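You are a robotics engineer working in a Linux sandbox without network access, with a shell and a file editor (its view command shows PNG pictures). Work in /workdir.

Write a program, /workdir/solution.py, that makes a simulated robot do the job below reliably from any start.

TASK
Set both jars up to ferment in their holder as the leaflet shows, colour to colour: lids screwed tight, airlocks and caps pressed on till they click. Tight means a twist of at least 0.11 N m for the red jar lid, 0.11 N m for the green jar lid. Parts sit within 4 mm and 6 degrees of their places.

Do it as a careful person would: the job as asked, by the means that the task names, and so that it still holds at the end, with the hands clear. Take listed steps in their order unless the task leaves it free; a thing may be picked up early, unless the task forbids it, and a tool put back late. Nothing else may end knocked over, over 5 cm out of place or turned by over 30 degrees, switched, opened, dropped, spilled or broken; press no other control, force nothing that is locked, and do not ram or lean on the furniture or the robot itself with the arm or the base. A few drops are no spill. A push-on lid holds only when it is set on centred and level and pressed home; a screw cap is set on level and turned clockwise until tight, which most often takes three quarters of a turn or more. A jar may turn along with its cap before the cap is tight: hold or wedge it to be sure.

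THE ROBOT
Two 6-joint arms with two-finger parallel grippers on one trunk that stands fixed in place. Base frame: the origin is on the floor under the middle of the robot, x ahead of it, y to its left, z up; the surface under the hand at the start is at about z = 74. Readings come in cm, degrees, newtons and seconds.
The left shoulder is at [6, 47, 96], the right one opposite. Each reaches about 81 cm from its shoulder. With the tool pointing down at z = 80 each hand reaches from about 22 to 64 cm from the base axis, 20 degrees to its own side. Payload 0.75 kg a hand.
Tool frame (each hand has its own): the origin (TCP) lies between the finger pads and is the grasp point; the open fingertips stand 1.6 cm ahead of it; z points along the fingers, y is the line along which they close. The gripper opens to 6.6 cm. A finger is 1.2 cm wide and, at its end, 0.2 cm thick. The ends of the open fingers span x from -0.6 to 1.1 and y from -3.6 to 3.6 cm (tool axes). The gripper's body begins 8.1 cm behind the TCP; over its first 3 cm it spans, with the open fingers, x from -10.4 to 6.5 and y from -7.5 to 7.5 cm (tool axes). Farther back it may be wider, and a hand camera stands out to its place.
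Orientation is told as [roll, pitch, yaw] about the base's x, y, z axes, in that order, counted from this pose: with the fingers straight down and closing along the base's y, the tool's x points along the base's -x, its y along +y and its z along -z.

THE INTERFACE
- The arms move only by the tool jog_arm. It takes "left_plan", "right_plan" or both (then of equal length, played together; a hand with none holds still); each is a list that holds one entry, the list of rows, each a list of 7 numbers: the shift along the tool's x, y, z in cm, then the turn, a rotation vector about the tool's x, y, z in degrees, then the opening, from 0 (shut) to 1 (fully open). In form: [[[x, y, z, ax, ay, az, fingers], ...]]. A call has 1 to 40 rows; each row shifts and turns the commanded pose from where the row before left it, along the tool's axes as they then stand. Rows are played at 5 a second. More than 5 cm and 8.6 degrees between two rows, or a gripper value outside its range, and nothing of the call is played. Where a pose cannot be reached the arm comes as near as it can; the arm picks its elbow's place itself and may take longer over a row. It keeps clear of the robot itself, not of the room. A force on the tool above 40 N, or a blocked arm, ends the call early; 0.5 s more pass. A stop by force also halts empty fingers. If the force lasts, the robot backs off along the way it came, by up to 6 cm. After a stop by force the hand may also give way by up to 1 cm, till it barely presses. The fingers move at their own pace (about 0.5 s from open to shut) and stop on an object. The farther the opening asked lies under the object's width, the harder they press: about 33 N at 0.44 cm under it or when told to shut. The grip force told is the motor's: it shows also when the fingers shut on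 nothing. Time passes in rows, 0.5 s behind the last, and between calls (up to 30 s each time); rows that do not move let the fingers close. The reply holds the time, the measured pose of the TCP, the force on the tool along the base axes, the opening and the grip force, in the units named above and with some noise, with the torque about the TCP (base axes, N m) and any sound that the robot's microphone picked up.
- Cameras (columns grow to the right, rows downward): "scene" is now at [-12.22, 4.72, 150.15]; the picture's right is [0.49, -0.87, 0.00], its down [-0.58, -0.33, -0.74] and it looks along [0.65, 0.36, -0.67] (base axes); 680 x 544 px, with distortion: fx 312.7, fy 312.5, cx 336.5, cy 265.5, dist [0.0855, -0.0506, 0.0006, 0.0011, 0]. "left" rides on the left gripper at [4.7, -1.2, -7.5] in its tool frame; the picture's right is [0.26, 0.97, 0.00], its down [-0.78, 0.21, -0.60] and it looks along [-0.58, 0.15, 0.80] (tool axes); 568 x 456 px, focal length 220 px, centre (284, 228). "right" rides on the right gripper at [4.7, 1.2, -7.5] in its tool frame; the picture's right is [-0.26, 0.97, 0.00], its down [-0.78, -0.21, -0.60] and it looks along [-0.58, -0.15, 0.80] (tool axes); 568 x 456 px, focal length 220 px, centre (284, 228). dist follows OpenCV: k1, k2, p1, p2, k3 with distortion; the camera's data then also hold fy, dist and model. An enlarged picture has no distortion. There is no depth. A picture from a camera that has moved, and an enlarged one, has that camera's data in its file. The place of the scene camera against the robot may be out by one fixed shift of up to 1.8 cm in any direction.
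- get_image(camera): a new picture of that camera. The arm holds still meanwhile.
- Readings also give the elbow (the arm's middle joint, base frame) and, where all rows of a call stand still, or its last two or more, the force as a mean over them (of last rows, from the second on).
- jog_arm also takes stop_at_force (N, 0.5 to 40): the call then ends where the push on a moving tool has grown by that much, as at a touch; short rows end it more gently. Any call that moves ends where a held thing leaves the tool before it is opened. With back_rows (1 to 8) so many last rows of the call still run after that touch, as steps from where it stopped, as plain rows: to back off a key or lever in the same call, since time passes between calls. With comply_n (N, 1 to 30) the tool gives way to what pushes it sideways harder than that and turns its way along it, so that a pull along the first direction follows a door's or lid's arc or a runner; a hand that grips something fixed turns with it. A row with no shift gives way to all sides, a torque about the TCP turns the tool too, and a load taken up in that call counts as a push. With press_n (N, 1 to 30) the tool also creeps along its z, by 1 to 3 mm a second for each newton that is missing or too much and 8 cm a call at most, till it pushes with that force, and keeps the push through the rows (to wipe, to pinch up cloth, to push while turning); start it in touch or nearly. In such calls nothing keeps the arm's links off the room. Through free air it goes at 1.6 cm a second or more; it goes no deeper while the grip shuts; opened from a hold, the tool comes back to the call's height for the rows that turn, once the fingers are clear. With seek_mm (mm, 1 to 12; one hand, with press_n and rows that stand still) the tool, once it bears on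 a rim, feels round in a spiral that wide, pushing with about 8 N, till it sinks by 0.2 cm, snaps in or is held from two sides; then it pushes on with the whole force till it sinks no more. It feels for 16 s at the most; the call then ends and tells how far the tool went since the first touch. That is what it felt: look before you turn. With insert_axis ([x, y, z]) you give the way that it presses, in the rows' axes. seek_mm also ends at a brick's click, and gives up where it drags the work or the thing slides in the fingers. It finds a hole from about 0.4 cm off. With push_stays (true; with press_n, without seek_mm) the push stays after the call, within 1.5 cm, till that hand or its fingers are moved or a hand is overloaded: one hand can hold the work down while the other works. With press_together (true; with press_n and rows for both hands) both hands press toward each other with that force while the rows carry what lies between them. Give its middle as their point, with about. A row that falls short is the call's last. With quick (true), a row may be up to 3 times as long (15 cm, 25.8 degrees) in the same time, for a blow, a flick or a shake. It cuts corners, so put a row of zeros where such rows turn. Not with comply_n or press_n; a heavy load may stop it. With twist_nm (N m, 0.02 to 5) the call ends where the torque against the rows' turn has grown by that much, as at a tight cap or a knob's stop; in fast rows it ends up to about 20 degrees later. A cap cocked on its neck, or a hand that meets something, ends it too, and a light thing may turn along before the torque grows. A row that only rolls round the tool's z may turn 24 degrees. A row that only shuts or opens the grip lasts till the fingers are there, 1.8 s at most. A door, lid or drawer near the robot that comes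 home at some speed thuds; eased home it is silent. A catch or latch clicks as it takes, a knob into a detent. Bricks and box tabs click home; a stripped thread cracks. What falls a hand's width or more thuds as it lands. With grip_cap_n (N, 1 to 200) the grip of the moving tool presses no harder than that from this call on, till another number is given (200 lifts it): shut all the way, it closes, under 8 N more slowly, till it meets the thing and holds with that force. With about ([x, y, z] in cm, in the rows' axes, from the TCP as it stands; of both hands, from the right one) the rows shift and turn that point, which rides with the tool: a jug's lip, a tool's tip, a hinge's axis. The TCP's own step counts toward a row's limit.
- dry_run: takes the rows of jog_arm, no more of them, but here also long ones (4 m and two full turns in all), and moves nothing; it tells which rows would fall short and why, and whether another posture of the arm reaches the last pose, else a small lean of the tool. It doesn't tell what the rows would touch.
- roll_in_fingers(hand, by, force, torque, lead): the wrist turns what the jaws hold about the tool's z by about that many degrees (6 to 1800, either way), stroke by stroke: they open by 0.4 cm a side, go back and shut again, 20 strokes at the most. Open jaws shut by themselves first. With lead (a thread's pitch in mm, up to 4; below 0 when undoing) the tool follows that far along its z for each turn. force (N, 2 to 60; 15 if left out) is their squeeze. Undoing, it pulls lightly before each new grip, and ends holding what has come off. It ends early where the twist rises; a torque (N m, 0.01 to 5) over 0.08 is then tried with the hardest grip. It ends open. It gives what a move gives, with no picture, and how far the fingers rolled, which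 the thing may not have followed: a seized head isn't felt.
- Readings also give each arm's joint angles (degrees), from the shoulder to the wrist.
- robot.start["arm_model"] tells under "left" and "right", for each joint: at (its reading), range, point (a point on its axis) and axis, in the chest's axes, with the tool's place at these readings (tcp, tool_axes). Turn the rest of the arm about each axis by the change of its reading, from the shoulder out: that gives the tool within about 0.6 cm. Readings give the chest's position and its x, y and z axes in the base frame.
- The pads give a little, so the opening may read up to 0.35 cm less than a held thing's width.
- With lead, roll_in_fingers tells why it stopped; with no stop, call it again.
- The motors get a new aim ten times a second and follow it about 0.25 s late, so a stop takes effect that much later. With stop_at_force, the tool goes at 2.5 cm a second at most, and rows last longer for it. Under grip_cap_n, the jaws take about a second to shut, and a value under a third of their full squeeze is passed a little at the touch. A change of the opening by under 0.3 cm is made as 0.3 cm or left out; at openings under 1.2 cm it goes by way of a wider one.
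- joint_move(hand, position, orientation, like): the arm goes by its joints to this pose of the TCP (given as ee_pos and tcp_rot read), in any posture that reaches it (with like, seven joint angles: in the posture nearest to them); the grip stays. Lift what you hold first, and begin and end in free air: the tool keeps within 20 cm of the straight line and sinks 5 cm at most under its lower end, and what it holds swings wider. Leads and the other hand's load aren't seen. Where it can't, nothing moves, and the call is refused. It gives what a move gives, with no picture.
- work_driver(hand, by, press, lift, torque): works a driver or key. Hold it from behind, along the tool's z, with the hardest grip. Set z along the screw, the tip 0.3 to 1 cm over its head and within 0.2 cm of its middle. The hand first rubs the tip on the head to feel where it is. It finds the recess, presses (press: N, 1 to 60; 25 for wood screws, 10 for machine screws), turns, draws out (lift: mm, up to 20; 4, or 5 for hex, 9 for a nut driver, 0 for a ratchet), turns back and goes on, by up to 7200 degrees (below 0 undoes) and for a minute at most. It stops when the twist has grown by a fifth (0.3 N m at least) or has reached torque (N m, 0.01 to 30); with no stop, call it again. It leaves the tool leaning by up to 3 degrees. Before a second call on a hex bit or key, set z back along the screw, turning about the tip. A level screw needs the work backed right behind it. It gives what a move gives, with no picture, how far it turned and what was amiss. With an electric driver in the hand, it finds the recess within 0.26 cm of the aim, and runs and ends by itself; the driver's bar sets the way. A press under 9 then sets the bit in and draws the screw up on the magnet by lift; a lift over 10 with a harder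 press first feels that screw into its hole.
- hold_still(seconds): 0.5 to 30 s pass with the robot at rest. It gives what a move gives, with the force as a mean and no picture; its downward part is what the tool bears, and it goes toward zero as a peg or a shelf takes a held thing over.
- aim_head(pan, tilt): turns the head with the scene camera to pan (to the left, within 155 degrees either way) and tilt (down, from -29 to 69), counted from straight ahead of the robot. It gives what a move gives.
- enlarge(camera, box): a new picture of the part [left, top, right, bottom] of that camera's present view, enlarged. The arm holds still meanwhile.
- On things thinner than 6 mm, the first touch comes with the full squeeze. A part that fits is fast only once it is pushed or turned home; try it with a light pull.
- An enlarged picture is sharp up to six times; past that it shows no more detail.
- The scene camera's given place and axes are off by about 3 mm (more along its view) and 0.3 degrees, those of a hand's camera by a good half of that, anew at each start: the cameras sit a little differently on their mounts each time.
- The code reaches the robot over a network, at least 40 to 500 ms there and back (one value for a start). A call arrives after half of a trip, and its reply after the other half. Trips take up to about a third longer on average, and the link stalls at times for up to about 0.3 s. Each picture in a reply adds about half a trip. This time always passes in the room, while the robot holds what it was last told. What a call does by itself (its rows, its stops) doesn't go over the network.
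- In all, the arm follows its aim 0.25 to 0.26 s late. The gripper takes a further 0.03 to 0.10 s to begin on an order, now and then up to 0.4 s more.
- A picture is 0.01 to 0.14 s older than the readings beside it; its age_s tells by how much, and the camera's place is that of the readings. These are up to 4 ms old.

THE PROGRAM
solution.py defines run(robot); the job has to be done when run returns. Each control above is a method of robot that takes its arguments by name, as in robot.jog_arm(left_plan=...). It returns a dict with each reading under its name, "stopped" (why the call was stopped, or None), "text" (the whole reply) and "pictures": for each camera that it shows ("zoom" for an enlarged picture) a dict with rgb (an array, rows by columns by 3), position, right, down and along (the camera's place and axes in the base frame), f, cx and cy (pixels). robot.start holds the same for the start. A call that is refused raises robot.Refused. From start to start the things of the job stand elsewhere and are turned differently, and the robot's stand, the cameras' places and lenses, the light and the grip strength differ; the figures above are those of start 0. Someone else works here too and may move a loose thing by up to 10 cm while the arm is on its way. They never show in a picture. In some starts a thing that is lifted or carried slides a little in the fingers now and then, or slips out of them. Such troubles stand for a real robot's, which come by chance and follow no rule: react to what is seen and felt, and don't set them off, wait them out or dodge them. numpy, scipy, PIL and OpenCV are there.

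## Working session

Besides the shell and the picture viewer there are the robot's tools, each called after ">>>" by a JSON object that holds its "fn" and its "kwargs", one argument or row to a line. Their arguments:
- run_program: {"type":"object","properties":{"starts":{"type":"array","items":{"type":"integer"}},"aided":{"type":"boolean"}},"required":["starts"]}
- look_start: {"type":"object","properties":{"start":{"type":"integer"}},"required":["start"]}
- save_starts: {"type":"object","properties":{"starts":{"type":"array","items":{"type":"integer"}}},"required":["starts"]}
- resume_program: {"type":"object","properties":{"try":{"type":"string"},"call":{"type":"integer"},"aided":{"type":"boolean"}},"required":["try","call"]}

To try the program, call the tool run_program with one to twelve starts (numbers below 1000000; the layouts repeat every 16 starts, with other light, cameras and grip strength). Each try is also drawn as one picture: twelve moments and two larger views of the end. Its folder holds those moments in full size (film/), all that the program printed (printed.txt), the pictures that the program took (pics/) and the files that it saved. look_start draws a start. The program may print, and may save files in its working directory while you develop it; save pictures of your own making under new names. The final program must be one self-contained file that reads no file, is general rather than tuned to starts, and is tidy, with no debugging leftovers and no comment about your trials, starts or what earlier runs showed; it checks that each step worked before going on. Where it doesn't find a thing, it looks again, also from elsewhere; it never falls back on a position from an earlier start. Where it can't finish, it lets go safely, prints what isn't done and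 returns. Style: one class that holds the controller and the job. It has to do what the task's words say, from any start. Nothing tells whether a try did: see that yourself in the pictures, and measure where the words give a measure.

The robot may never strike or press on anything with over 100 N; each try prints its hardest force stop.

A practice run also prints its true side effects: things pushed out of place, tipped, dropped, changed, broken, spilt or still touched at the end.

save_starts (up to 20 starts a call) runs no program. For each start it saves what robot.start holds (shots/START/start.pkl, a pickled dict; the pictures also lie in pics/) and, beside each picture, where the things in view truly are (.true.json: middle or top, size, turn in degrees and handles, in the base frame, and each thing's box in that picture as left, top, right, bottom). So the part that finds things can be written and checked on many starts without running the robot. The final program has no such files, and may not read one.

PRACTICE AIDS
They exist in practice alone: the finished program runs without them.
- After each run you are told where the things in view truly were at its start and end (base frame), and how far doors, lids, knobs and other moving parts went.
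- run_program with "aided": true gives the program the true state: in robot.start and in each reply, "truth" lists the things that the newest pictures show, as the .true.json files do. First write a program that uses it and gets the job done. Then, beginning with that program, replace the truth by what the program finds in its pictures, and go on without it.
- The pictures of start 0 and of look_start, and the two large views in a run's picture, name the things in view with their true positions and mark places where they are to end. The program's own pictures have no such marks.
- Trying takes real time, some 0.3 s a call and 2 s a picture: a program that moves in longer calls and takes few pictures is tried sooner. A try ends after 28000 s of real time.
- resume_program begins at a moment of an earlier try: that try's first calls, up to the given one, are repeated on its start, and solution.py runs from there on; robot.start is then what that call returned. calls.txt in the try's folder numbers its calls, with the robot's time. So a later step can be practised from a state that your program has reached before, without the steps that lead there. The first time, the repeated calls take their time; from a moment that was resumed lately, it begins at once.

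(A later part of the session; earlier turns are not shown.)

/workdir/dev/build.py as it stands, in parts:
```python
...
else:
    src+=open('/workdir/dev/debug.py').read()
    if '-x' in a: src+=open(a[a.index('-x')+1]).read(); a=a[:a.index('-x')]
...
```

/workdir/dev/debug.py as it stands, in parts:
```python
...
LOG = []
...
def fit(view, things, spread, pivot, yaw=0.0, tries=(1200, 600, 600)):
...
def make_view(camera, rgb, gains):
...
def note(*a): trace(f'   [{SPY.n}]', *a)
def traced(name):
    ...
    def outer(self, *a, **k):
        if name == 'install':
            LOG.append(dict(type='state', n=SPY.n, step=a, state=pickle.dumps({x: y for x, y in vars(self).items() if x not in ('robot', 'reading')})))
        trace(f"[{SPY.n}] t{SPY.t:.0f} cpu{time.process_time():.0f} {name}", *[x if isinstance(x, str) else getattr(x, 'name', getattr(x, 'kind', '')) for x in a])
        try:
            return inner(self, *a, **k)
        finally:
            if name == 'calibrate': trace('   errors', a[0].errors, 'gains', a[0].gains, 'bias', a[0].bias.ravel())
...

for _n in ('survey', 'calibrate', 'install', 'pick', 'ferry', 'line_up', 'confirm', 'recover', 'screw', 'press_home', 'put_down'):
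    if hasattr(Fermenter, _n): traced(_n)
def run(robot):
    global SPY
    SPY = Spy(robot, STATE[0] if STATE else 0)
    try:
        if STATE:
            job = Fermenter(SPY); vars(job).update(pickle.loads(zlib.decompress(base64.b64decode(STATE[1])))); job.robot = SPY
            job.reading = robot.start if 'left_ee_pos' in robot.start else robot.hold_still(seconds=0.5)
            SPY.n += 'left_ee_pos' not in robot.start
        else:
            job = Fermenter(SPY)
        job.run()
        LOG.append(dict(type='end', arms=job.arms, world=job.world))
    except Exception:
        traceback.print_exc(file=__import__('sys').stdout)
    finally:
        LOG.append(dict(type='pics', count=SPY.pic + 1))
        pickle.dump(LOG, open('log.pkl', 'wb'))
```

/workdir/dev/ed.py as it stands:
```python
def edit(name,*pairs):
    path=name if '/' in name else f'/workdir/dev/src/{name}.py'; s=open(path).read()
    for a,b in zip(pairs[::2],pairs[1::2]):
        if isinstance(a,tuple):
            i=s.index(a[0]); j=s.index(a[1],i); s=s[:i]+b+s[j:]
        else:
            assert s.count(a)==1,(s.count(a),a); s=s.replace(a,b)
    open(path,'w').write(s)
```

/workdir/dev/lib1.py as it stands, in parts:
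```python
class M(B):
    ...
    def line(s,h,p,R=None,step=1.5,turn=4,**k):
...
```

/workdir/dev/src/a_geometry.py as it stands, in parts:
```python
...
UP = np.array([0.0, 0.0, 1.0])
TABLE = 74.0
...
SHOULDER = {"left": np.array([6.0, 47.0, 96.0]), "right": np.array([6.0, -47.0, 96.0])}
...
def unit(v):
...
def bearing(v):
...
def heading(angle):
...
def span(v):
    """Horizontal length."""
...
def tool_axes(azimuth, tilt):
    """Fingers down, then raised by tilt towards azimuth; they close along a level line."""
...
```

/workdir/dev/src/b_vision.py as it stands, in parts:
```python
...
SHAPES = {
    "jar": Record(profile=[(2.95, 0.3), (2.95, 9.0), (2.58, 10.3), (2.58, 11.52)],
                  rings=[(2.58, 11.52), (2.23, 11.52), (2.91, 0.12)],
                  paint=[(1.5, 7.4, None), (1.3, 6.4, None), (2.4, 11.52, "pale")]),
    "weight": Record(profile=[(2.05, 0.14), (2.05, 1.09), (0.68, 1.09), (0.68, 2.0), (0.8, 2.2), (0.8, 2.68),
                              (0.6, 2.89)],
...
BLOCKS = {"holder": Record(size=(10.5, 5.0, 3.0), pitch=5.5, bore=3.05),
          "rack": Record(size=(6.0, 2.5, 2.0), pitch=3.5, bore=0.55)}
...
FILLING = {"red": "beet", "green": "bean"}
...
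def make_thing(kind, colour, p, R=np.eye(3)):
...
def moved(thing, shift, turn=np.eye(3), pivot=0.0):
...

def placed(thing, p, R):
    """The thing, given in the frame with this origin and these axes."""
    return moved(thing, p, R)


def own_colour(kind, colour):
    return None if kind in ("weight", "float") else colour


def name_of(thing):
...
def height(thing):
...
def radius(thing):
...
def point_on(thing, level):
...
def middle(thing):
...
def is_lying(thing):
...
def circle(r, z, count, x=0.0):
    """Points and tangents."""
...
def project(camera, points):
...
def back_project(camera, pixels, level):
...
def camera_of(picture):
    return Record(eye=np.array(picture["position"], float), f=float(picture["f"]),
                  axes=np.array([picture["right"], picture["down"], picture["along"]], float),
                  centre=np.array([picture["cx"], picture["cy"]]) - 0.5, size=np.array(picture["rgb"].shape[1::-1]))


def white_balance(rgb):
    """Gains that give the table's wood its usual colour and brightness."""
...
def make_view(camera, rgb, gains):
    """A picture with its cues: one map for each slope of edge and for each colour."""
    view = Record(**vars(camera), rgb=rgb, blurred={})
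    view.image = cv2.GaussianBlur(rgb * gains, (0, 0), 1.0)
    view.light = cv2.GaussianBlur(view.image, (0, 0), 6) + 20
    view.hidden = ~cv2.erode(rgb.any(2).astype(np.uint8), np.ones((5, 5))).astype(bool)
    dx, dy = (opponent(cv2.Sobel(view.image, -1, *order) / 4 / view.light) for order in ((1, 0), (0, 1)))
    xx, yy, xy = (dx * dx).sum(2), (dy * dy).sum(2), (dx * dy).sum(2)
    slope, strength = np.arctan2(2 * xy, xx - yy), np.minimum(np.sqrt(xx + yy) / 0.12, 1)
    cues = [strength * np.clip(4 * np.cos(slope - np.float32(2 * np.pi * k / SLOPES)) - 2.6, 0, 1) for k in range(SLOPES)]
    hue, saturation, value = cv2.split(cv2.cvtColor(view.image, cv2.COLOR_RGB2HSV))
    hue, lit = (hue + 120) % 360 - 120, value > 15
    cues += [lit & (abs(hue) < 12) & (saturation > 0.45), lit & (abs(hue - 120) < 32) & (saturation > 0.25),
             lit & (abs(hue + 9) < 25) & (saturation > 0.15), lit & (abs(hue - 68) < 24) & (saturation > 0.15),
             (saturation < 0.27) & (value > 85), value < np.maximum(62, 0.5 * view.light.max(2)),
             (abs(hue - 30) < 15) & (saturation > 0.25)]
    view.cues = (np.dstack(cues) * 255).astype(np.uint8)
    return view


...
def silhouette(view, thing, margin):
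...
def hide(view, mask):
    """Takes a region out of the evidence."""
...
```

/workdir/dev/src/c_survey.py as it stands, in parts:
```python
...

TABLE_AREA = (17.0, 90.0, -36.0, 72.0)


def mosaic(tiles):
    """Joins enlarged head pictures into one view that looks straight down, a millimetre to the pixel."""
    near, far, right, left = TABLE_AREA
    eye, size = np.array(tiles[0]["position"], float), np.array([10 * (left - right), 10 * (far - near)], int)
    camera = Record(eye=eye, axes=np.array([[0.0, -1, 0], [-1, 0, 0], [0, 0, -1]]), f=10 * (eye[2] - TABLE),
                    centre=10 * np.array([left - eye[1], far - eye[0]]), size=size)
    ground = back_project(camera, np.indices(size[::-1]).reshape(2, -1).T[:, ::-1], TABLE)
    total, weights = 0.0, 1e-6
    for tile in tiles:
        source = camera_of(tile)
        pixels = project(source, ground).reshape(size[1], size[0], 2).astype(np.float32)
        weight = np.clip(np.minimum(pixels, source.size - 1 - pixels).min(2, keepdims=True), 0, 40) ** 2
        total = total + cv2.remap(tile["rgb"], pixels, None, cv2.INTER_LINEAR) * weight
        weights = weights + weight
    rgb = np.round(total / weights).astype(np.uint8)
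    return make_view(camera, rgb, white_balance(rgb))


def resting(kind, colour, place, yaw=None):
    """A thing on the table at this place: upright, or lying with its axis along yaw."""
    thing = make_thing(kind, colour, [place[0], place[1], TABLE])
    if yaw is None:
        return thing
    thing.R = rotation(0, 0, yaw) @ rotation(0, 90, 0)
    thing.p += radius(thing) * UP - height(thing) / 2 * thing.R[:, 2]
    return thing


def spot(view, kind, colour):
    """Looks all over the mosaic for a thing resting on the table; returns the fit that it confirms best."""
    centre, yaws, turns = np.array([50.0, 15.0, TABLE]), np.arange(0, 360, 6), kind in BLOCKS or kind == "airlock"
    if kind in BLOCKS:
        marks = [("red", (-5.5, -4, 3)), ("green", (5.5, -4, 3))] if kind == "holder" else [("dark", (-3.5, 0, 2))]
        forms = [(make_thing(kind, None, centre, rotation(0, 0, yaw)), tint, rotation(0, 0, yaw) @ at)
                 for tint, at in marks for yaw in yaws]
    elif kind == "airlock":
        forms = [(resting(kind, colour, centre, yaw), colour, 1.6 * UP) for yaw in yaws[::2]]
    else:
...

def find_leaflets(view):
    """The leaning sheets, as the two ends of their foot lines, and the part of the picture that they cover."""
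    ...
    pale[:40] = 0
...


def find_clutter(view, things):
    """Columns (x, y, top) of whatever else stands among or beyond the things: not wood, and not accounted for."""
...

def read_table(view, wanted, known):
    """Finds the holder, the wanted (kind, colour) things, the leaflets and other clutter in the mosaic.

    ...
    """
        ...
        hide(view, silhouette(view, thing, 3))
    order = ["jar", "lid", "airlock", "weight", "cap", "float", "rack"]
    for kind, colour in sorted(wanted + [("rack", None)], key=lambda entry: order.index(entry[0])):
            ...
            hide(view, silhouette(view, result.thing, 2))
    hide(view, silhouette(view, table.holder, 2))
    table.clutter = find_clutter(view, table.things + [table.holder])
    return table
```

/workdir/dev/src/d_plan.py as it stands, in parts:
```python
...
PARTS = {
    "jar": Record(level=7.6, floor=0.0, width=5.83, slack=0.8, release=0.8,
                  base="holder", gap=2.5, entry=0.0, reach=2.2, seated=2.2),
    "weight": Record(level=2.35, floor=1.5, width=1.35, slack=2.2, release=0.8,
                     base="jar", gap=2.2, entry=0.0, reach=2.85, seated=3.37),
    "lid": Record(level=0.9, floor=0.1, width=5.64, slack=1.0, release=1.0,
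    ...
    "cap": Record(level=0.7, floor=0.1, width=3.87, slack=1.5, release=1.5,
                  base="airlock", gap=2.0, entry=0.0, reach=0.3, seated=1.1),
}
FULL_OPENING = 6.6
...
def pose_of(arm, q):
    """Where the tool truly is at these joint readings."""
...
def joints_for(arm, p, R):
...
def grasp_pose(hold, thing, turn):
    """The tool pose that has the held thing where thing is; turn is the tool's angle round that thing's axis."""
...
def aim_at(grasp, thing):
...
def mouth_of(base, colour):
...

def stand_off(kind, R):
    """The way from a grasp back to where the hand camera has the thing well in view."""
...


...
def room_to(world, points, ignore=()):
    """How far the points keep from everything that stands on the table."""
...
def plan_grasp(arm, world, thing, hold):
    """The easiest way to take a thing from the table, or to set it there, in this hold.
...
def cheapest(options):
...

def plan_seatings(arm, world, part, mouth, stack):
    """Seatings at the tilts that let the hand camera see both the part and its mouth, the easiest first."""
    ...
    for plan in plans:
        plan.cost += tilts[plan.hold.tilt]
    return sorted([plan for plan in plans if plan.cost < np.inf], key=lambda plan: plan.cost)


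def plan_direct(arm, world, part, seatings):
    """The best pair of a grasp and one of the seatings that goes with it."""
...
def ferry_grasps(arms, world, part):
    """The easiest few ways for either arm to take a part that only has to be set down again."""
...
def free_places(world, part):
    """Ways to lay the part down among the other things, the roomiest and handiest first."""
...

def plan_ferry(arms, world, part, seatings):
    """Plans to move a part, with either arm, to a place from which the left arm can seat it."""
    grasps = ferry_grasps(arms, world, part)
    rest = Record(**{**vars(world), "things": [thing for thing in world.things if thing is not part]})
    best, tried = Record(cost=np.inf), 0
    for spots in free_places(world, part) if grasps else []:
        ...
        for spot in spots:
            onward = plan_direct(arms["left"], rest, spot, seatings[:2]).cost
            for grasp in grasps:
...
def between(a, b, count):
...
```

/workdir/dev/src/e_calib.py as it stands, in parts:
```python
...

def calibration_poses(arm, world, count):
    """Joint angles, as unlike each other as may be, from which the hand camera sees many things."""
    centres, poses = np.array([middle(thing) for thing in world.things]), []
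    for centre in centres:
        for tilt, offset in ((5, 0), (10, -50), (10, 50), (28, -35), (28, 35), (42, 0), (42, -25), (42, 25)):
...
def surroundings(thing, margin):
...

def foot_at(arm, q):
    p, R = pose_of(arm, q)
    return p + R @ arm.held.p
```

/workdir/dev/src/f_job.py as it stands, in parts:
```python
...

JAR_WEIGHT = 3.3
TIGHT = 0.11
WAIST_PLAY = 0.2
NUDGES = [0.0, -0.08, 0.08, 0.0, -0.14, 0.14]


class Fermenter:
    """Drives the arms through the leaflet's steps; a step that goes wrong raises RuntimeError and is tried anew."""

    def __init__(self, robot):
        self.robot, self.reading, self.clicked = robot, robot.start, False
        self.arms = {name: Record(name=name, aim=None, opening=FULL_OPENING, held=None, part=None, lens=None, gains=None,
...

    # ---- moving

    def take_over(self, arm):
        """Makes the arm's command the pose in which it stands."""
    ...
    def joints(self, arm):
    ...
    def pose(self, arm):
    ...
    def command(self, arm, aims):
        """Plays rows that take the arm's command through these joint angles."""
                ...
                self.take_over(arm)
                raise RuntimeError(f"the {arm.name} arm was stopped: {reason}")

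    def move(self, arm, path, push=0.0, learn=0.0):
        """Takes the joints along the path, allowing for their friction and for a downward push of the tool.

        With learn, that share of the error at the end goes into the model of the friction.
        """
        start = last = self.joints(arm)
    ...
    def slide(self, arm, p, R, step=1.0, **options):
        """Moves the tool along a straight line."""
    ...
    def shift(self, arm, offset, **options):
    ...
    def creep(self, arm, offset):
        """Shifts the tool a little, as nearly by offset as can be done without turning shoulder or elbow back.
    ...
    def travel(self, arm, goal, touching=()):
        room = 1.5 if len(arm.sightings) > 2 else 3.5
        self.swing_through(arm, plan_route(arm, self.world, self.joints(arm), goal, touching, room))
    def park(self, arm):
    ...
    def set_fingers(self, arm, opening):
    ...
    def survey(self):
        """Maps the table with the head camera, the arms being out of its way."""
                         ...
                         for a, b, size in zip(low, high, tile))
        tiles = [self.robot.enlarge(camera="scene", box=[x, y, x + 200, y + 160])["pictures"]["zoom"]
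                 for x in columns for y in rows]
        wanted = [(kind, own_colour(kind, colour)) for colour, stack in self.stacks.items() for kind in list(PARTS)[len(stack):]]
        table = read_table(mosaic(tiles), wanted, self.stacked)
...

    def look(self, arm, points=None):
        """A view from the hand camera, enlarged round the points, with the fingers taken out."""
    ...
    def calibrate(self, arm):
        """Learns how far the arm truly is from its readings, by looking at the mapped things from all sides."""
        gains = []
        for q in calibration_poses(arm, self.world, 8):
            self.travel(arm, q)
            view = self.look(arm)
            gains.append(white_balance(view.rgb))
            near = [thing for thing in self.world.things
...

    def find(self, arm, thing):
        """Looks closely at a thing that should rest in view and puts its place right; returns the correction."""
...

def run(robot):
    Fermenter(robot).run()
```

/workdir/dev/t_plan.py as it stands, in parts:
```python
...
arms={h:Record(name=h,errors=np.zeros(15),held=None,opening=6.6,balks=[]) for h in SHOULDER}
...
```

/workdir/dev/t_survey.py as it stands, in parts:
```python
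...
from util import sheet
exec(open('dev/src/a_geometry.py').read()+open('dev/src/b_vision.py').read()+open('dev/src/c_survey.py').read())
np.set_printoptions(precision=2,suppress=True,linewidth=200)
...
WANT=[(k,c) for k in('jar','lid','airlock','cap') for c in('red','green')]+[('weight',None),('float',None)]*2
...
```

```bash
cd /workdir/dev && cp src/f_job.py old_f_job_032.py && python3 - <<'E'
from ed import edit
edit('f_job',
'''JAR_WEIGHT = 3.3
TIGHT = 0.11
WAIST_PLAY = 0.2
NUDGES = [0.0, -0.08, 0.08, 0.0, -0.14, 0.14]
''','''JAR_WEIGHT = 3.3
TIGHT = 0.11
WAIST_PLAY = 0.2
NUDGES = [0.0, -0.08, 0.08, 0.0, -0.14, 0.14]
CLICKING = ("airlock", "cap")
FINGERTIP = np.array([0.85, 0.0, 1.6])
RIM_OPENING = 2.8
ATTEMPTS = 6
''',
('        self.robot, self.reading, self.clicked','    # ---- moving'),
'''        self.robot, self.reading = robot, robot.start
        self.arms = {name: Record(name=name, aim=None, opening=FULL_OPENING, held=None, hold=None, lens=None,
                                  gains=None, errors=np.zeros(15), sightings=[], bias=np.zeros((2, 6)), balks=[],
                                  side=1) for name in SHOULDER}
        self.left = self.arms["left"]
        self.world, self.holder, self.loose, self.stacks = None, None, [], {colour: [] for colour in FILLING}
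        self.step, self.done, self.clicked, self.troubled = None, [], False, True

''',
'''                raise RuntimeError(f"the {arm.name} arm was stopped: {reason}")
''','''                raise RuntimeError(f"the {arm.name} arm was stopped: {reason}")
        if arm.held and not self.grips(arm):
            raise RuntimeError(f"the {name_of(arm.held)} is not between the fingers")

    def grips(self, arm):
        return abs(self.reading[arm.name + "_opening"] - PARTS[arm.held.kind].width) < 0.5
''',
'room = 1.5 if len(arm.sightings) > 2 else 3.5','room = 1.5 if arm.held else 3.5',
('        wanted = [(kind, own_colour','    def look(self'),
'''        absent = sum(self.stacks.values(), [arm.held for arm in self.arms.values() if arm.held])
        wanted = [(kind, own_colour(kind, colour)) for kind in PARTS for colour in FILLING]
        for thing in absent:
            wanted.remove((thing.kind, thing.colour))
        table = read_table(mosaic(tiles), wanted, self.world, self.stacked)
        for thing in self.loose:
            found = [other for other in table.things if (other.kind, other.colour) == (thing.kind, thing.colour)]
            if len(found) < wanted.count((thing.kind, thing.colour)) and all(span(t.p - thing.p) > 2 for t in found):
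                table.things.append(thing)
        self.loose = [thing for thing in table.things if thing.kind in PARTS]
        self.holder, self.stacks = table.holder, self.stacked(table.holder)
        table.things = sum(self.stacks.values(), [table.holder] + table.things)
        self.world = table
        note("loose", [name_of(thing) for thing in self.loose])

    def stacked(self, holder):
        """The parts that are in place, as they stand if the holder is here."""
        return {colour: [moved(thing, (mouth_of(holder, colour) - stack[0].p) * [1, 1, 0]) for thing in stack]
                for colour, stack in self.stacks.items()}

    def forget(self, part):
        """Takes a part off the map."""
        for things in (self.world.things, self.loose, *self.stacks.values()):
            things[:] = [thing for thing in things if thing is not part]

''',
'''        for q in calibration_poses(arm, self.world, 8):
            self.travel(arm, q)
            view = self.look(arm)
            gains''','''        for q in viewpoints(arm, self.world, np.array([middle(thing) for thing in self.world.things]), 8):
            self.travel(arm, q)
            view = self.look(arm)
            gains''',
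('    def find(self, arm, thing):','def run(robot):'),
'''    def use(self, arm):
        """Makes an arm ready for work, the other being out of its way."""
        for other in self.arms.values():
            if other is not arm:
                self.park(other)
        if not arm.sightings:
            self.calibrate(arm)

    def scout(self, kind, colour):
        """Looks all over the table, with one hand camera after the other, for a part that the head does not see."""
        places = np.array([(x, y, TABLE) for x in range(26, 70, 10) for y in range(-20, 56, 10)])
        for arm in self.arms.values():
            self.use(arm)
            for q in viewpoints(arm, self.world, places, 8):
                self.travel(arm, q)
                view = self.look(arm)
                result = spot_from_hand(view, self.world, kind, colour)
                if result.quality > 0.62:
                    self.loose.append(result.thing)
                    self.world.things.append(result.thing)
                    return [result.thing]
        raise RuntimeError(f"no {name_of(Record(kind=kind, colour=colour))} is to be seen")

    def find(self, arm, thing):
        """Looks closely at a thing that should rest in view and puts its place right; returns the correction."""
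        view = self.look(arm, surroundings(thing, 1.5))
        result = fit(view, [thing], np.array([0.5, 0.5, 0.15, 0, 0, 4 * is_lying(thing)]), middle(thing))
        if result.quality < 0.55:
            self.forget(thing)
            raise RuntimeError(f"the {name_of(thing)} is not where it was")
        thing.p, thing.R = result.thing.p, result.thing.R
        return np.linalg.norm(result.shift)

    def measure(self, close=False):
        """Finds, in one picture, how the held part sits in the fingers and where the mouth for it is.

        From close above, the part hides most of the mouth, and the picture mainly tells its place to the side.
        """
        arm, base = self.left, self.base()
        held = moved(arm.held, *self.pose(arm))
        rim = self.mouth() + circle(radius(base) + 0.8 if base.kind in SHAPES else 5.5, -0.8 - 2 * close, 12)[0]
        view = self.look(arm, np.vstack([surroundings(held, 0.6), rim]))
        p, R = pose_of(arm, view.q)
        held, yaw = moved(arm.held, p, R), bearing(R[:, 1]) - 90
        result = fit(view, [held], np.array([0.3, 0.15, 0.3, 1.5, 3, 0]), p + R[:, 2], yaw)
        if result.quality < 0.6:
            slid = fit(view, [held], np.array([0.7, 0.15, 0.7, 2, 9, 0]), p + R[:, 2], yaw, [4000] * 3)
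            result = max(result, slid, key=lambda result: result.merit)
        if result.quality < 0.45:
            raise RuntimeError(f"the {name_of(held)} does not sit in the fingers as it should")
        arm.held = moved(result.thing, -p @ R, R.T)
        hide(view, silhouette(view, result.thing, 4))
        spread = [0.02, 0.15, 0.02, 0, 0, 0] if close else [0.4, 0.4, 0.2, 0.5, 0.5, base.kind == "holder"]
        result = fit(view, [base], np.array(spread), self.mouth(), yaw)
        if result.quality > 0.45:
            for thing in self.stack() or [base]:
                thing.p = thing.p + result.shift
        elif not close:
            raise RuntimeError(f"the {name_of(base)} is not where it was")

    def inspect(self):
        """Looks at the part that was put in last; returns the fit."""
        part = self.stack()[-1]
        view = self.look(self.left, surroundings(part, 2.5))
        result = fit(view, [part], np.array([0.3, 0.3, 0.3, 3, 3, 0]), middle(part))
        hide(view, silhouette(view, result.thing, 3))
        fit(view, [self.base()], np.array([0.3, 0.3, 0.3, 1, 1, 0]), self.mouth())
        return result

    # ---- the step in hand

    def stack(self):
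        return self.stacks[self.step.colour]

    def base(self):
        """The thing whose mouth takes the part."""
        return next(thing for thing in [self.holder] + self.stack() if thing.kind == PARTS[self.step.kind].base)

    def mouth(self):
        return mouth_of(self.base(), self.step.colour)

    def miss(self):
        """The way from the held part's foot to the point of the mouth that it aims at."""
        p, R = self.pose(self.left)
        return self.mouth() + self.step.nudge - p - R @ self.left.held.p

    def depth(self):
        return self.miss()[2]

    def is_in(self):
        return any(thing.kind == self.step.kind for thing in self.stack())

    # ---- fetching

    def take_hold(self, part, grasp):
        arm = grasp.arm
        self.set_fingers(arm, grasp.hold.opening)
        p, R = aim_at(grasp, part)
        back = stand_off(part.kind, R)
        self.travel(arm, joints_for(arm, p + back, R))
        if self.find(arm, part) > 0.6:
            self.slide(arm, aim_at(grasp, part)[0] + back, R)
            self.find(arm, part)
        p, R = aim_at(grasp, part)
        self.slide(arm, p + 0.3 * back, R, learn=0.5)
        self.slide(arm, p, R, step=0.4, learn=0.3)
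        note("grasp error", self.pose(arm)[0] - p, "force", self.reading[arm.name + "_ft_force"])
        p, R = self.pose(arm)
        arm.held, arm.hold = moved(part, -p @ R, R.T), grasp.hold
        arm.held.p[1] = 0.0
        self.command(arm, [arm.aim])
        note("width", self.reading[arm.name + "_opening"])

    def pick(self, part, grasp):
        self.use(grasp.arm)
        self.take_hold(part, grasp)
        self.forget(part)
        self.shift(grasp.arm, 3 * UP)

    def put_down(self, release, spot):
        """Sets the held part on the table at this spot."""
        arm = release.arm
        p, R = grasp_pose(Record(tilt=arm.hold.tilt, held=arm.held), spot, release.turn)
        self.travel(arm, joints_for(arm, p + 2.5 * UP, R))
        self.slide(arm, p - 0.1 * UP, R, step=0.4)
        self.let_go(arm, arm.hold.opening)
        self.loose.append(spot)
        self.world.things.append(spot)
        self.shift(arm, stand_off(spot.kind, R))
        self.find(arm, spot)

    def let_go(self, arm, opening):
        self.move(arm, [self.joints(arm)])
        self.set_fingers(arm, opening)

    def ferry(self, part, plan):
        self.pick(part, plan.grasp)
        self.put_down(plan.release, plan.spot)

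    def clear_ahead(self):
        """Moves those parts out of the holder's way that no hand could take once it is being filled."""
        for part in [part for part in self.loose if part.kind != "jar" and span(part.p - self.holder.p) < 25]:
            stacks = [stack_up_to(self.holder, colour, part.kind) for colour in FILLING]
            gone = list(PARTS)[:list(PARTS).index(part.kind)]
            later = with_things(self.world, sum(stacks, [t for t in self.world.things if t.kind not in gone]))
            hindrance = cheapest(ferry_grasps(self.arms, later, part)).cost
            note(name_of(part), "later costs %.1f" % hindrance)
            if hindrance > 8:
                grasps = ferry_grasps(self.arms, self.world, part)
                seatings = plan_seatings(self.left, later, part, mouth_of(stacks[0][-2], None), stacks[0])
                plan = plan_ferry(self.left, with_things(self.world, sum(stacks, self.world.things)), part, grasps, seatings)
                if plan.cost < np.inf and plan.grasp.cost < hindrance - 3:
                    self.ferry(part, plan)

    def fetch(self):
        """Takes the step's part, by way of a handier place if need be, in a hold in which it can be seated."""
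        arm, step, colour = self.left, self.step, own_colour(self.step.kind, self.step.colour)
        parts = [part for part in self.loose if (part.kind, part.colour) == (step.kind, colour)]
        parts = parts or self.scout(step.kind, colour)
        seatings = plan_seatings(arm, self.world, parts[0], self.mouth(), self.stack() + [self.holder], step.tried)
        if not seatings:
            raise RuntimeError(f"the arm cannot bring the {step.kind} to the {step.colour} jar")
        plan, part = min(((plan_direct(arm, self.world, part, seatings), part) for part in parts),
                         key=lambda option: option[0].cost)
        if plan.cost > seatings[0].cost + 7:
            detour = plan_ferry(arm, self.world, part, ferry_grasps(self.arms, self.world, part), seatings)
            if detour.cost < plan.cost:
                self.ferry(part, detour)
                plan, part = plan_direct(arm, self.world, detour.spot, seatings), detour.spot
        if plan.cost == np.inf:
            raise RuntimeError(f"neither hand can get at the {name_of(part)}")
        note("tilt", plan.seating.hold.tilt, "cost %.1f" % plan.cost)
        step.seating = plan.seating
        self.pick(part, plan.grasp)

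    # ---- seating

    def hover(self):
        """The pose that has the held part upright over its mouth, both in sight of the hand camera."""
        over = make_thing(self.step.kind, None, self.mouth() + PARTS[self.step.kind].gap * UP)
        return grasp_pose(Record(tilt=self.left.hold.tilt, held=self.left.held), over, self.step.seating.turn)

    def line_up(self):
        """Brings the held part upright over its mouth and close to it; tells whether it is well in line.

        It comes from above, from beyond and from one side, so that every big joint goes one way only.
        """
        arm, entry = self.left, PARTS[self.step.kind].entry
        outward = unit((self.mouth() - SHOULDER[arm.name]) * [1, 1, 0])
        aside = 0.25 * outward - 0.15 * np.cross(UP, outward)
        for _ in range(4):
            p, R = self.hover()
            self.slide(arm, p + 3 * aside + 1.2 * UP, R)
            self.slide(arm, p + aside, R, step=0.4)
            self.measure()
            lean, miss, arm.side = np.degrees(span(self.pose(arm)[1] @ arm.held.R[:, 2])), self.miss(), 1
            note("miss", miss, "radial %.2f" % (miss @ outward), "lean %.1f" % lean)
            if span(miss) < 0.6 and miss @ outward < 0.05 and lean < 1.5:
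                break
        for _ in range(4):
            for _ in range(16):
                miss = self.miss() + (0.45 - entry) * UP + 0.03 * outward
                if miss[2] > 0.25 or miss[2] > -0.1 and span(miss - outward * max(miss @ outward, 0)) < 0.055:
                    break
                self.creep(arm, np.r_[np.clip(0.6 * miss[:2], -0.12, 0.12), np.clip(miss[2], -0.3, 0)])
                note("  creep", self.miss())
            self.measure(close=True)
            miss = self.miss()
            note("close miss", miss)
            if span(miss - 0.02 * outward) < 0.09:
                return True
            if miss @ outward > 0.1 or miss[2] > entry - 0.2:
                break
        return False

    def insert(self):
        """Lowers the lined-up part in small steps, as far as it should go freely; tells whether it went in."""
        kind, behind = PARTS[self.step.kind], 0.0
        while behind < 0.25 and self.depth() < kind.reach - 0.05:
            miss = self.miss()
            step = min(0.15 if miss[2] < kind.entry + 0.4 else 0.3, kind.reach - miss[2])
            self.creep(self.left, np.r_[np.clip(0.5 * miss[:2], -0.06, 0.06), -step])
            behind = max(0.0, behind + 0.85 * step - (self.depth() - miss[2]))
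            note("  sink", self.miss(), "behind %.2f" % behind, self.reading["left_ft_force"])
        return self.depth() > kind.reach - 0.3

    def seat(self):
        """Puts the held part into its mouth, aiming a little differently each time that it catches on the rim."""
        arm, step = self.left, self.step
        p, R = self.hover()
        self.travel(arm, joints_for(arm, p + 1.2 * UP, R), self.stack() + [self.holder])
        step.tried.append(arm.hold.tilt)
        for nudge in NUDGES:
            step.nudge, self.clicked = nudge * heading(step.seating.turn), False
            if self.line_up() and self.insert():
                part = make_thing(step.kind, arm.held.colour, self.mouth() - PARTS[step.kind].seated * UP)
                self.stack().append(part)
                self.world.things.append(part)
                step.turned, step.twists, step.tight = 0.0, [], False
                return
            self.shift(arm, (max(self.depth(), 0) + 0.6) * UP, step=0.4)
        raise RuntimeError(f"the {name_of(arm.held)} does not go in")

    def screw(self):
        """Turns the lid clockwise, stroke by stroke, pressing on it so that the jar stays put."""
        arm, step, (first, last) = self.left, self.step, self.step.seating.arc
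        if not arm.held:
            self.take_hold(self.stack()[-1], Record(arm=arm, hold=step.seating.hold, turn=step.seating.turn, aside=0))
        hold, turn = Record(tilt=arm.hold.tilt, held=arm.held), step.seating.turn
        foot = self.mouth() + (step.nudge - self.miss()) * [1, 1, 0] - PARTS["lid"].reach * UP

        def arc(start, end):
            lid = make_thing("lid", None, foot - min(step.turned / 900, 0.6) * UP)
            turns = between(start, end, int(abs(end - start) / 6) + 1)
            return [joints_for(arm, *grasp_pose(hold, lid, at)) for at in turns]

        for _ in range(int(1200 / (first - last)) + 1):
            self.move(arm, arc(turn, last), push=np.interp(step.turned, [400, 430, 700, 900], [5, 12, 12, 15]))
            twist = self.reading["left_torque"][2]
            step.twists += [twist] * int(step.turned < 300)
            step.turned += turn - last
            note("turned %.0f depth %.2f" % (step.turned, self.depth()), self.reading["left_torque"], self.reading["left_ft_force"], self.reading["left_opening"])
            step.tight = step.turned > 590 and twist - np.median(step.twists) > 2 * TIGHT
            if step.tight:
                return
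            self.let_go(arm, FULL_OPENING)
            self.move(arm, arc(last, first))
            arm.held, turn = hold.held, first
            self.command(arm, [arm.aim])
        raise RuntimeError(f"the {step.colour} lid does not come tight")

    def press(self, most, give):
        """Pushes straight down, harder and harder, until there is a click or the tool has sunk by give."""
        arm, (start, R) = self.left, self.pose(self.left)
        aim = start
        for push in np.arange(3, most + 1, 2.5):
            p = self.pose(arm)[0]
            if self.clicked or start[2] - p[2] > give or self.reading["left_ft_force"][2] > 35:
                return
            aim = np.r_[(aim + 0.6 * (start - p))[:2], p[2] - 0.1]
            self.slide(arm, aim, R, push=push)
            note("push", push, self.pose(arm)[0] - start, self.reading["left_ft_force"])

    def press_from_above(self):
        """Presses the part home with a fingertip on either side of its top: harder than a grip on it can."""
        arm, part = self.left, self.stack()[-1]
        top = point_on(part, height(part))
        seatings = plan_seatings(arm, self.world, make_thing("cap", None, top), top, self.stack() + [self.holder])
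        if not seatings:
            raise RuntimeError(f"the arm cannot press on the {name_of(part)}")
        R = tool_axes(seatings[0].turn, seatings[0].hold.tilt)
        back = stand_off("cap", R)
        self.travel(arm, joints_for(arm, top - R @ FINGERTIP + back, R))
        p = point_on(self.check(), height(part)) - R @ FINGERTIP
        self.set_fingers(arm, RIM_OPENING)
        self.slide(arm, p + 1.2 * UP, R, learn=0.5)
        self.slide(arm, p + 0.2 * UP, R, step=0.3)
        note("press error", self.pose(arm)[0] - p)
        self.press(26, 1.3)
        self.let_go(arm, RIM_OPENING)
        self.shift(arm, 1.2 * UP)
        self.set_fingers(arm, FULL_OPENING)
        self.slide(arm, p + back, R)

    def withdraw(self):
        """Lets go of the part that is in, and draws back to where the hand camera sees it."""
        arm, kind = self.left, PARTS[self.step.kind]
        self.let_go(arm, min(kind.width + kind.release, FULL_OPENING))
        self.shift(arm, 2.5 * UP, step=0.6)
        self.set_fingers(arm, FULL_OPENING)
        self.shift(arm, stand_off(self.step.kind, self.pose(arm)[1]) - 1.5 * UP)

    def check(self):
        """Makes sure that the part put in last is there; returns it as seen."""
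        result = self.inspect()
        return result.thing

    # ---- the job

    def install(self):
        """Does what is left to do of the step."""
        arm, step = self.left, self.step
        if not self.is_in():
            self.fetch()
            self.seat()
        if step.kind == "lid" and not step.tight:
            self.screw()
        if arm.held:
            if step.kind in CLICKING:
                self.press(18, PARTS[step.kind].seated - self.depth() + 0.2)
            self.withdraw()
        if step.kind in CLICKING and not self.clicked:
            self.press_from_above()
        self.check()
        if step.kind in CLICKING and not self.clicked:
            raise RuntimeError(f"the {step.colour} {step.kind} does not click")
        self.done.append((step.kind, step.colour))

    def recover(self):
        """Frees the hands and maps the table anew."""
        for arm in self.arms.values():
            if arm.aim is None:
                self.take_over(arm)
            if arm.held and not self.grips(arm):
                self.set_fingers(arm, arm.hold.opening)
                self.shift(arm, 3 * UP)
        if self.left.held and self.step and self.is_in():
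            self.withdraw()
        self.survey()
        for arm in self.arms.values():
            if arm.held:
                self.put_down(*plan_release(arm, self.world))
        self.troubled = False

    def prepare(self):
        self.use(self.left)
        self.clear_ahead()

    def stand_clear(self):
        for arm in self.arms.values():
            self.park(arm)

    def persist(self, action):
        """Tries an action, afresh after each trouble; tells whether it got done."""
        for _ in range(ATTEMPTS):
            try:
                if self.troubled:
                    self.recover()
                action()
                return True
            except (RuntimeError, self.robot.Refused) as trouble:
                print("Trouble:", trouble)
                note("TROUBLE", trouble)
                self.troubled = True
        return False

    def run(self):
        if self.done or self.persist(self.prepare):
            colours = sorted(FILLING, key=lambda colour: -span(mouth_of(self.holder, colour) - SHOULDER["left"]))
            for kind in PARTS:
                for colour in [colour for colour in colours if (kind, colour) not in self.done]:
                    self.step = Record(kind=kind, colour=colour, seating=None, nudge=0.0, tried=[])
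                    if not self.persist(self.install):
                        colours.remove(colour)
        self.persist(self.stand_clear)
        undone = [f"{kind} ({colour})" for kind in PARTS for colour in FILLING if (kind, colour) not in self.done]
        print("Not done: " + ", ".join(undone) if undone else "Both jars are set up.")


''')
edit('b_vision',('def placed(thing, p, R):','def own_colour'),'')
edit('e_calib',
'''def calibration_poses(arm, world, count):
    """Joint angles, as unlike each other as may be, from which the hand camera sees many things."""
    centres, poses = np.array([middle(thing) for thing in world.things]), []
''','''def viewpoints(arm, world, centres, count):
    """Joint angles, as unlike each other as may be, from which the hand camera sees many of the centres."""
    poses = []
''',
'''

def foot_at(arm, q):
    p, R = pose_of(arm, q)
    return p + R @ arm.held.p
''','')
edit('d_plan',
'def plan_seatings(arm, world, part, mouth, stack):','def plan_seatings(arm, world, part, mouth, stack, tried=()):',
'plan.cost += tilts[plan.hold.tilt]','plan.cost += tilts[plan.hold.tilt] + 2 * tried.count(plan.hold.tilt)',
'''def plan_ferry(arms, world, part, seatings):
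    """Plans to move a part, with either arm, to a place from which the left arm can seat it."""
    grasps = ferry_grasps(arms, world, part)
    rest = Record(**{**vars(world), "things": [thing for thing in world.things if thing is not part]})
''','''def plan_release(arm, world):
    """A way to set down what the arm holds, and the spot for it."""
    hold, options = Record(**{**vars(arm.hold), "held": arm.held}), []
    for spots in free_places(world, arm.held):
        options += [(plan_grasp(arm, world, spot, hold), spot) for spot in spots]
        if sum(release.cost < 6 for release, _ in options) > 3:
            break
    if all(release.cost == np.inf for release, _ in options):
        raise RuntimeError(f"there is no room for the {name_of(arm.held)}")
    return min(options, key=lambda option: option[0].cost)


def plan_ferry(arm, world, part, grasps, seatings):
    """Plans to move a part, by one of the grasps, to a place from which this arm can seat it."""
    rest = with_things(world, [thing for thing in world.things if thing is not part])
''',
'plan_direct(arms["left"], rest','plan_direct(arm, rest',
'''def stand_off(kind, R):''','''def stack_up_to(holder, colour, last):
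    """The parts of a colour, up to the given kind, as they are to stand in the holder."""
    things = {"holder": holder}
    for kind in list(PARTS)[:list(PARTS).index(last) + 1]:
        things[kind] = make_thing(kind, colour, mouth_of(things[PARTS[kind].base], colour) - PARTS[kind].seated * UP)
    return list(things.values())[1:]


def with_things(world, things):
    return Record(**{**vars(world), "things": things})


def stand_off(kind, R):''',
'base="airlock", gap=2.0, entry=0.0, reach=0.3, seated=1.1)','base="airlock", gap=2.0, entry=0.0, reach=0.3, seated=0.8)')
edit('f_job','mouth_of(stacks[0][-2], None), stacks[0])','stacks[0][-1].p + PARTS[part.kind].seated * UP, stacks[0] + [self.holder])')
edit('c_survey',
('def mosaic(tiles):','def resting'),
'''def mosaic(tiles):
    """Joins pictures from one place into a view that looks straight down, a millimetre to the pixel."""
    near, far, right, left = TABLE_AREA
    eye, size = tiles[0].eye, np.array([10 * (left - right), 10 * (far - near)], int)
    camera = Record(eye=eye, axes=np.array([[0.0, -1, 0], [-1, 0, 0], [0, 0, -1]]), f=10 * (eye[2] - TABLE),
                    centre=10 * np.array([left - eye[1], far - eye[0]]), size=size)
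    ground = back_project(camera, np.indices(size[::-1]).reshape(2, -1).T[:, ::-1], TABLE)
    total, weights = 0.0, 1e-6
    for tile in tiles:
        pixels = np.clip(project(tile, ground), -9, 9999).reshape(size[1], size[0], 2).astype(np.float32)
        weight = np.clip(np.minimum(pixels, tile.size - 1 - pixels).min(2, keepdims=True), 0, 40) ** 2
        total = total + cv2.remap(tile.rgb, pixels, None, cv2.INTER_LINEAR) * weight
        weights = weights + weight
    rgb = np.round(total / weights).astype(np.uint8)
    return make_view(camera, rgb, white_balance(rgb))


''',
'''def spot(view, kind, colour):
    """Looks all over the mosaic for a thing resting on the table; returns the fit that it confirms best."""
    centre, yaws, turns = np.array([50.0, 15.0, TABLE]), np.arange(0, 360, 6), kind in BLOCKS or kind == "airlock"
''','''def spot(view, kind, colour, centre=TABLE_MIDDLE):
    """Looks all over a mosaic for a thing resting on the table; returns the fit that it confirms best."""
    yaws, turns = np.arange(0, 360, 6), kind in BLOCKS or kind == "airlock"
''',
'TABLE_AREA = (17.0, 90.0, -36.0, 72.0)\n','TABLE_AREA = (17.0, 90.0, -36.0, 72.0)\nTABLE_MIDDLE = np.array([50.0, 15.0, TABLE])\n',
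'''def find_leaflets(view):''','''def spot_from_hand(view, world, kind, colour):
    """Looks for a part that is not on the map in a picture from a hand camera."""
    flat = mosaic([view])
    for thing in world.things:
        hide(flat, silhouette(flat, thing, 2))
    result = spot(flat, kind, colour, back_project(view, [view.centre], TABLE)[0])
    if result.quality < 0.45 or room_to(world, middle(result.thing)[None]) < 0.8:
        return Record(quality=0.0)
    return fit(view, result.things, np.array([0.4, 0.4, 0.1, 0, 0, 4 * is_lying(result.thing)]), middle(result.thing))


def find_leaflets(view):''',
('def read_table(view','    order = ["jar"'),
'''def read_table(view, wanted, earlier, stacked):
    """Finds the holder, the wanted (kind, colour) things, the leaflets and other clutter in the head's mosaic.

    earlier is the last such map, if any; stacked gives, for a holder, the parts that stand in it.
    """
    sag = earlier.sag if earlier else 0.0
    view.eye = view.eye - sag * UP
    hide(view, find_leaflets(view)[1])
    result = spot(view, "holder", None)
    if result.quality < 0.45:
        raise RuntimeError("the holder is not to be seen")
    holder = result.thing
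    if not earlier:
        level = fit(view, [holder], [2, 2, 1.5, 0, 0, 3], middle(holder), tries=()).shift
        sag, holder, view.eye = level[2], moved(holder, level * [1, 1, 0]), view.eye - level[2] * UP
    table = Record(holder=holder, things=[], sag=sag, leaflets=earlier.leaflets if earlier else find_leaflets(view)[0])
    for thing in sum(stacked(holder).values(), []):
        hide(view, silhouette(view, thing, 3))
''',
'''    table.clutter = find_clutter(view, table.things + [table.holder])
''','''    table.clutter = find_clutter(view, table.things + [holder])
    table.ground = earlier.ground if earlier else [middle(thing) for thing in table.things + [holder]]
''','silhouette(view, table.holder, 2)','silhouette(view, holder, 2)')
edit('b_vision','''size=np.array(picture["rgb"].shape[1::-1]))''','''size=np.array(picture["rgb"].shape[1::-1]),
                  rgb=picture["rgb"])''','view = Record(**vars(camera), rgb=rgb, blurred={})','view = Record(**{**vars(camera), "rgb": rgb}, blurred={})')
edit('f_job','''tiles = [self.robot.enlarge(camera="scene", box=[x, y, x + 200, y + 160])["pictures"]["zoom"]''','''tiles = [camera_of(self.robot.enlarge(camera="scene", box=[x, y, x + 200, y + 160])["pictures"]["zoom"])''')
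edit('/workdir/dev/debug.py',
"        if name == 'install':\n            LOG.append(dict(type='state', n=SPY.n, step=a,","        if name == 'install':\n            a2 = (self.step.kind, self.step.colour)\n            if not self.step.seating: LOG.append(dict(type='state', n=SPY.n, step=a2,",
"getattr(x, 'kind', '')) for x in a])","getattr(x, 'kind', '')) for x in (a2 if name == 'install' else a)])",
"'line_up', 'confirm', 'recover', 'screw', 'press_home', 'put_down')","'line_up', 'check', 'recover', 'screw', 'press', 'press_from_above', 'put_down', 'scout', 'clear_ahead')",
"            job = Fermenter(SPY)\n        job.run()","            job = Fermenter(SPY)\n        job.run()\n        SPY.hold_still(seconds=0.5); SPY.get_image(camera='scene')")
E
cat t_survey.py t_plan.py; grep -n "placed(\|foot_at\|calibration_poses" src/*.py
```

```text
import sys,pickle,time; sys.path.insert(0,'dev')
from util import sheet
exec(open('dev/src/a_geometry.py').read()+open('dev/src/b_vision.py').read()+open('dev/src/c_survey.py').read())
np.set_printoptions(precision=2,suppress=True,linewidth=200)
RUNS=['020_start16']+[f'019_start{i}' for i in range(17,24)]+[f'020_start{i}' for i in range(24,32)]
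WANT=[(k,c) for k in('jar','lid','airlock','cap') for c in('red','green')]+[('weight',None),('float',None)]*2
def tkind(n):
    k={'jar holder':'holder','beet jar':'jar','bean jar':'jar','glass weight':'weight','airlock float':'float','drying block':'rack'}.get(n) or ('lid' if n.endswith('jar lid') else 'cap' if n.endswith('airlock cap') else 'airlock' if n.endswith('airlock') else None)
    return k,('red' if n[:3] in('red','bee') else 'green' if n[:3] in('gre','bea') else None)
def draw(view,things,scale=1,im=None):
    im=cv2.resize(view.rgb,None,fx=scale,fy=scale,interpolation=cv2.INTER_CUBIC) if im is None else im
    for t in things:
        for u in project(view,outline(t,view.eye)[0]):
            if abs(u).max()<5000: cv2.circle(im,tuple(int(round(x*16)) for x in (u+.5)*scale-.5),12,(0,255,255),-1,cv2.LINE_AA,4)
    return im
def truth_things(truth):
    out=[]
    for x in truth:
        k,c=tkind(x['name'])
        if k is None: continue
        if x['tilt']>60 and k=='airlock': t=resting(k,c,x['centre'],x['yaw']+180)
        else: t=make_thing(k,c,[*x['centre'][:2],x['foot_top_z'][0]],rotation(0,0,x['yaw']))
        out.append(t)
    return out
if __name__=='__main__':
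    ims=[];tabs={}
    for i in eval(sys.argv[1]):
        L=pickle.load(open(f'runs/{RUNS[i]}/log.pkl','rb')); t0=time.time()
        v=mosaic([d['pic'] for d in L[1:]]); z0=v.eye[2]; T=read_table(v,WANT,lambda h:[]); tabs[i]=T
        E=[];out=''
        if T.holder is None: print(i,'NO HOLDER'); continue
        for t in [T.holder]+T.things:
            c=[x for x in L[0]['truth'] if tkind(x['name'])==(t.kind,t.colour)]
            if not c: out+=f' {t.kind}?{t.quality:.2f}'; continue
            e=min([middle(t)[:2]-x['centre'][:2] for x in c],key=np.linalg.norm); E.append(e)
            out+=f" {t.kind[:3]}{getattr(t,'quality',0):.2f}"+('' if np.linalg.norm(e-E[0])<.7 else f'!{e-E[0]}')
            if t.kind=='airlock': out+=f"({(bearing(-t.R[:,2])-c[0]['yaw']+180)%360-180:.0f})"
        print(i,f'{time.time()-t0:.1f}s n{len(T.things)} dz{v.eye[2]-z0:.1f}',np.median(E,0),np.std(E,0),out,[(l.foot[:2].round(),round(bearing(l.R[:,0])),round(2*l.half)) for l in T.leaflets])
        im=draw(v,[T.holder]+T.things)
        for c in T.clutter: cv2.circle(im,tuple(project(v,[c[0],c[1],74.])[0].astype(int)),int(c[2]-73),(255,0,255),1)
        for l in T.leaflets: cv2.line(im,*[tuple(project(v,l.foot+s*l.half*l.R[:,1])[0].astype(int)) for s in(-1,1)],(0,0,255),3)
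        ims.append(im)
    sheet(ims[:12],3 if len(ims)>4 else 2,size=(600,406) if len(ims)>4 else (864,584)); pickle.dump(tabs,open('dev/tabs.pkl','wb'))
import sys,pickle,time; sys.path.insert(0,'dev')
from t_survey import *
exec(open('dev/src/d_plan.py').read())
tabs=pickle.load(open('dev/tabs.pkl','rb'))
arms={h:Record(name=h,errors=np.zeros(15),held=None,opening=6.6,balks=[]) for h in SHOULDER}
for i in eval(sys.argv[1]):
    T=tabs[i]; W=Record(things=[T.holder]+T.things,leaflets=T.leaflets,clutter=T.clutter); W.ground=[t.p if t.kind in BLOCKS else middle(t) for t in W.things]
    hole={c:T.holder.p+T.holder.R@[s*5.5,0,3] for c,s in(('red',-1),('green',1))}; stack={c:[] for c in hole}; out=f"{i} D{[round(span(h-SHOULDER['left'])) for h in hole.values()]} "; t0=time.time()
    for kind,spec in PARTS.items():
        for c in sorted(hole,key=lambda c:-span(hole[c]-SHOULDER['left'])):
            mouth=hole[c] if kind=='jar' else [point_on(t,height(t)) for t in stack[c] if t.kind==spec.base][0]
            cand=[t for t in W.things if t.kind==kind and t.colour in(c,None) and not any(t is x for s in stack.values() for x in s)]
            if not cand: out+=f' {kind} MISSING'; continue
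            part=cand[0]; S=plan_seatings(arms['left'],W,part,mouth,stack[c]+[T.holder])
            if not S: out+=f' {kind[:3]} NOSEAT'
            else:
                d=plan_direct(arms['left'],W,part,S)
                if d.cost<S[0].cost+7: out+=f' {kind[0]}{d.seating.hold.tilt}:{d.cost:.0f}'+(f'a{d.seating.arc[0]-d.seating.arc[1]:.0f}' if kind=='lid' else '')
                else:
                    f=plan_ferry(arms,W,part,S); out+=f' {kind[0]}'+(f'{f.grasp.arm.name[0].upper()}{f.grasp.hold.tilt}'+(f'r{f.grasp.turn}s{f.grasp.aside}' if kind=='airlock' else '')+f':{f.cost:.0f}' if f.cost<np.inf else ' NOFERRY')+(f'/{d.cost:.0f}' if d.cost<np.inf else '')
            part.p=mouth-UP*(spec.sink+.6*(kind=='lid')); part.R=np.eye(3); stack[c].append(part)
    print(out,f'{time.time()-t0:.0f}s')
```

```bash
cd /workdir/dev && python3 - <<'E'
from ed import edit
edit('f_job',
('    def recover(self):','    def prepare'),
'''    def free_hands(self):
        """Opens the fingers that have lost their part, or that hold one which is in."""
        for arm in self.arms.values():
            if arm.held and arm is self.left and self.step and self.is_in():
                self.withdraw()
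            elif arm.held and not self.grips(arm):
                self.set_fingers(arm, arm.hold.opening)
                self.shift(arm, 3 * UP)

    def take_stock(self):
        """Maps the table anew and sets down what the hands still hold."""
        self.survey()
        for arm in self.arms.values():
            if arm.held:
                self.put_down(*plan_release(arm, self.world))
        self.troubled = False

''',
'                    self.recover()\n','                    self.take_stock()\n',
'''                self.troubled = True
        return False
''','''                self.troubled = True
                with suppress(RuntimeError, self.robot.Refused):
                    self.free_hands()
        return False
''',
'''        self.move(arm, [self.joints(arm)])
        self.set_fingers(arm, opening)
''','''        with suppress(RuntimeError):
            self.move(arm, [self.joints(arm)])
        self.set_fingers(arm, opening)
''',
'''        self.step, self.done, self.clicked, self.troubled = None, [], False, True
''','''        self.step, self.done, self.clicked, self.troubled = None, [], False, True
''',
'''    def run(self):
        if self.done''','''    def run(self):
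        for arm in self.arms.values():
            if arm.aim is None:
                self.take_over(arm)
        if self.done''')
edit('/workdir/dev/debug.py',"'recover'","'take_stock', 'free_hands'")
edit('/workdir/dev/t_survey.py',"v=mosaic([d['pic'] for d in L[1:]]); z0=v.eye[2]; T=read_table(v,WANT,lambda h:[])","v=mosaic([camera_of(d['pic']) for d in L[1:]]); z0=v.eye[2]; T=read_table(v,WANT,None,lambda h:{})")
E
cd /workdir && python3 dev/t_survey.py 'range(16)' | cut -c1-150; python3 dev/build.py; python3 -m pyflakes solution.py 2>&1 | head
```

```text
python3.13: No module named pyflakesTraceback (most recent call last):
  File "/workdir/dev/t_survey.py", line 34, in <module>
    if not c: out+=f' {t.kind}?{t.quality:.2f}'; continue
                                ^^^^^^^^^
AttributeError: 'types.SimpleNamespace' object has no attribute 'quality'
```

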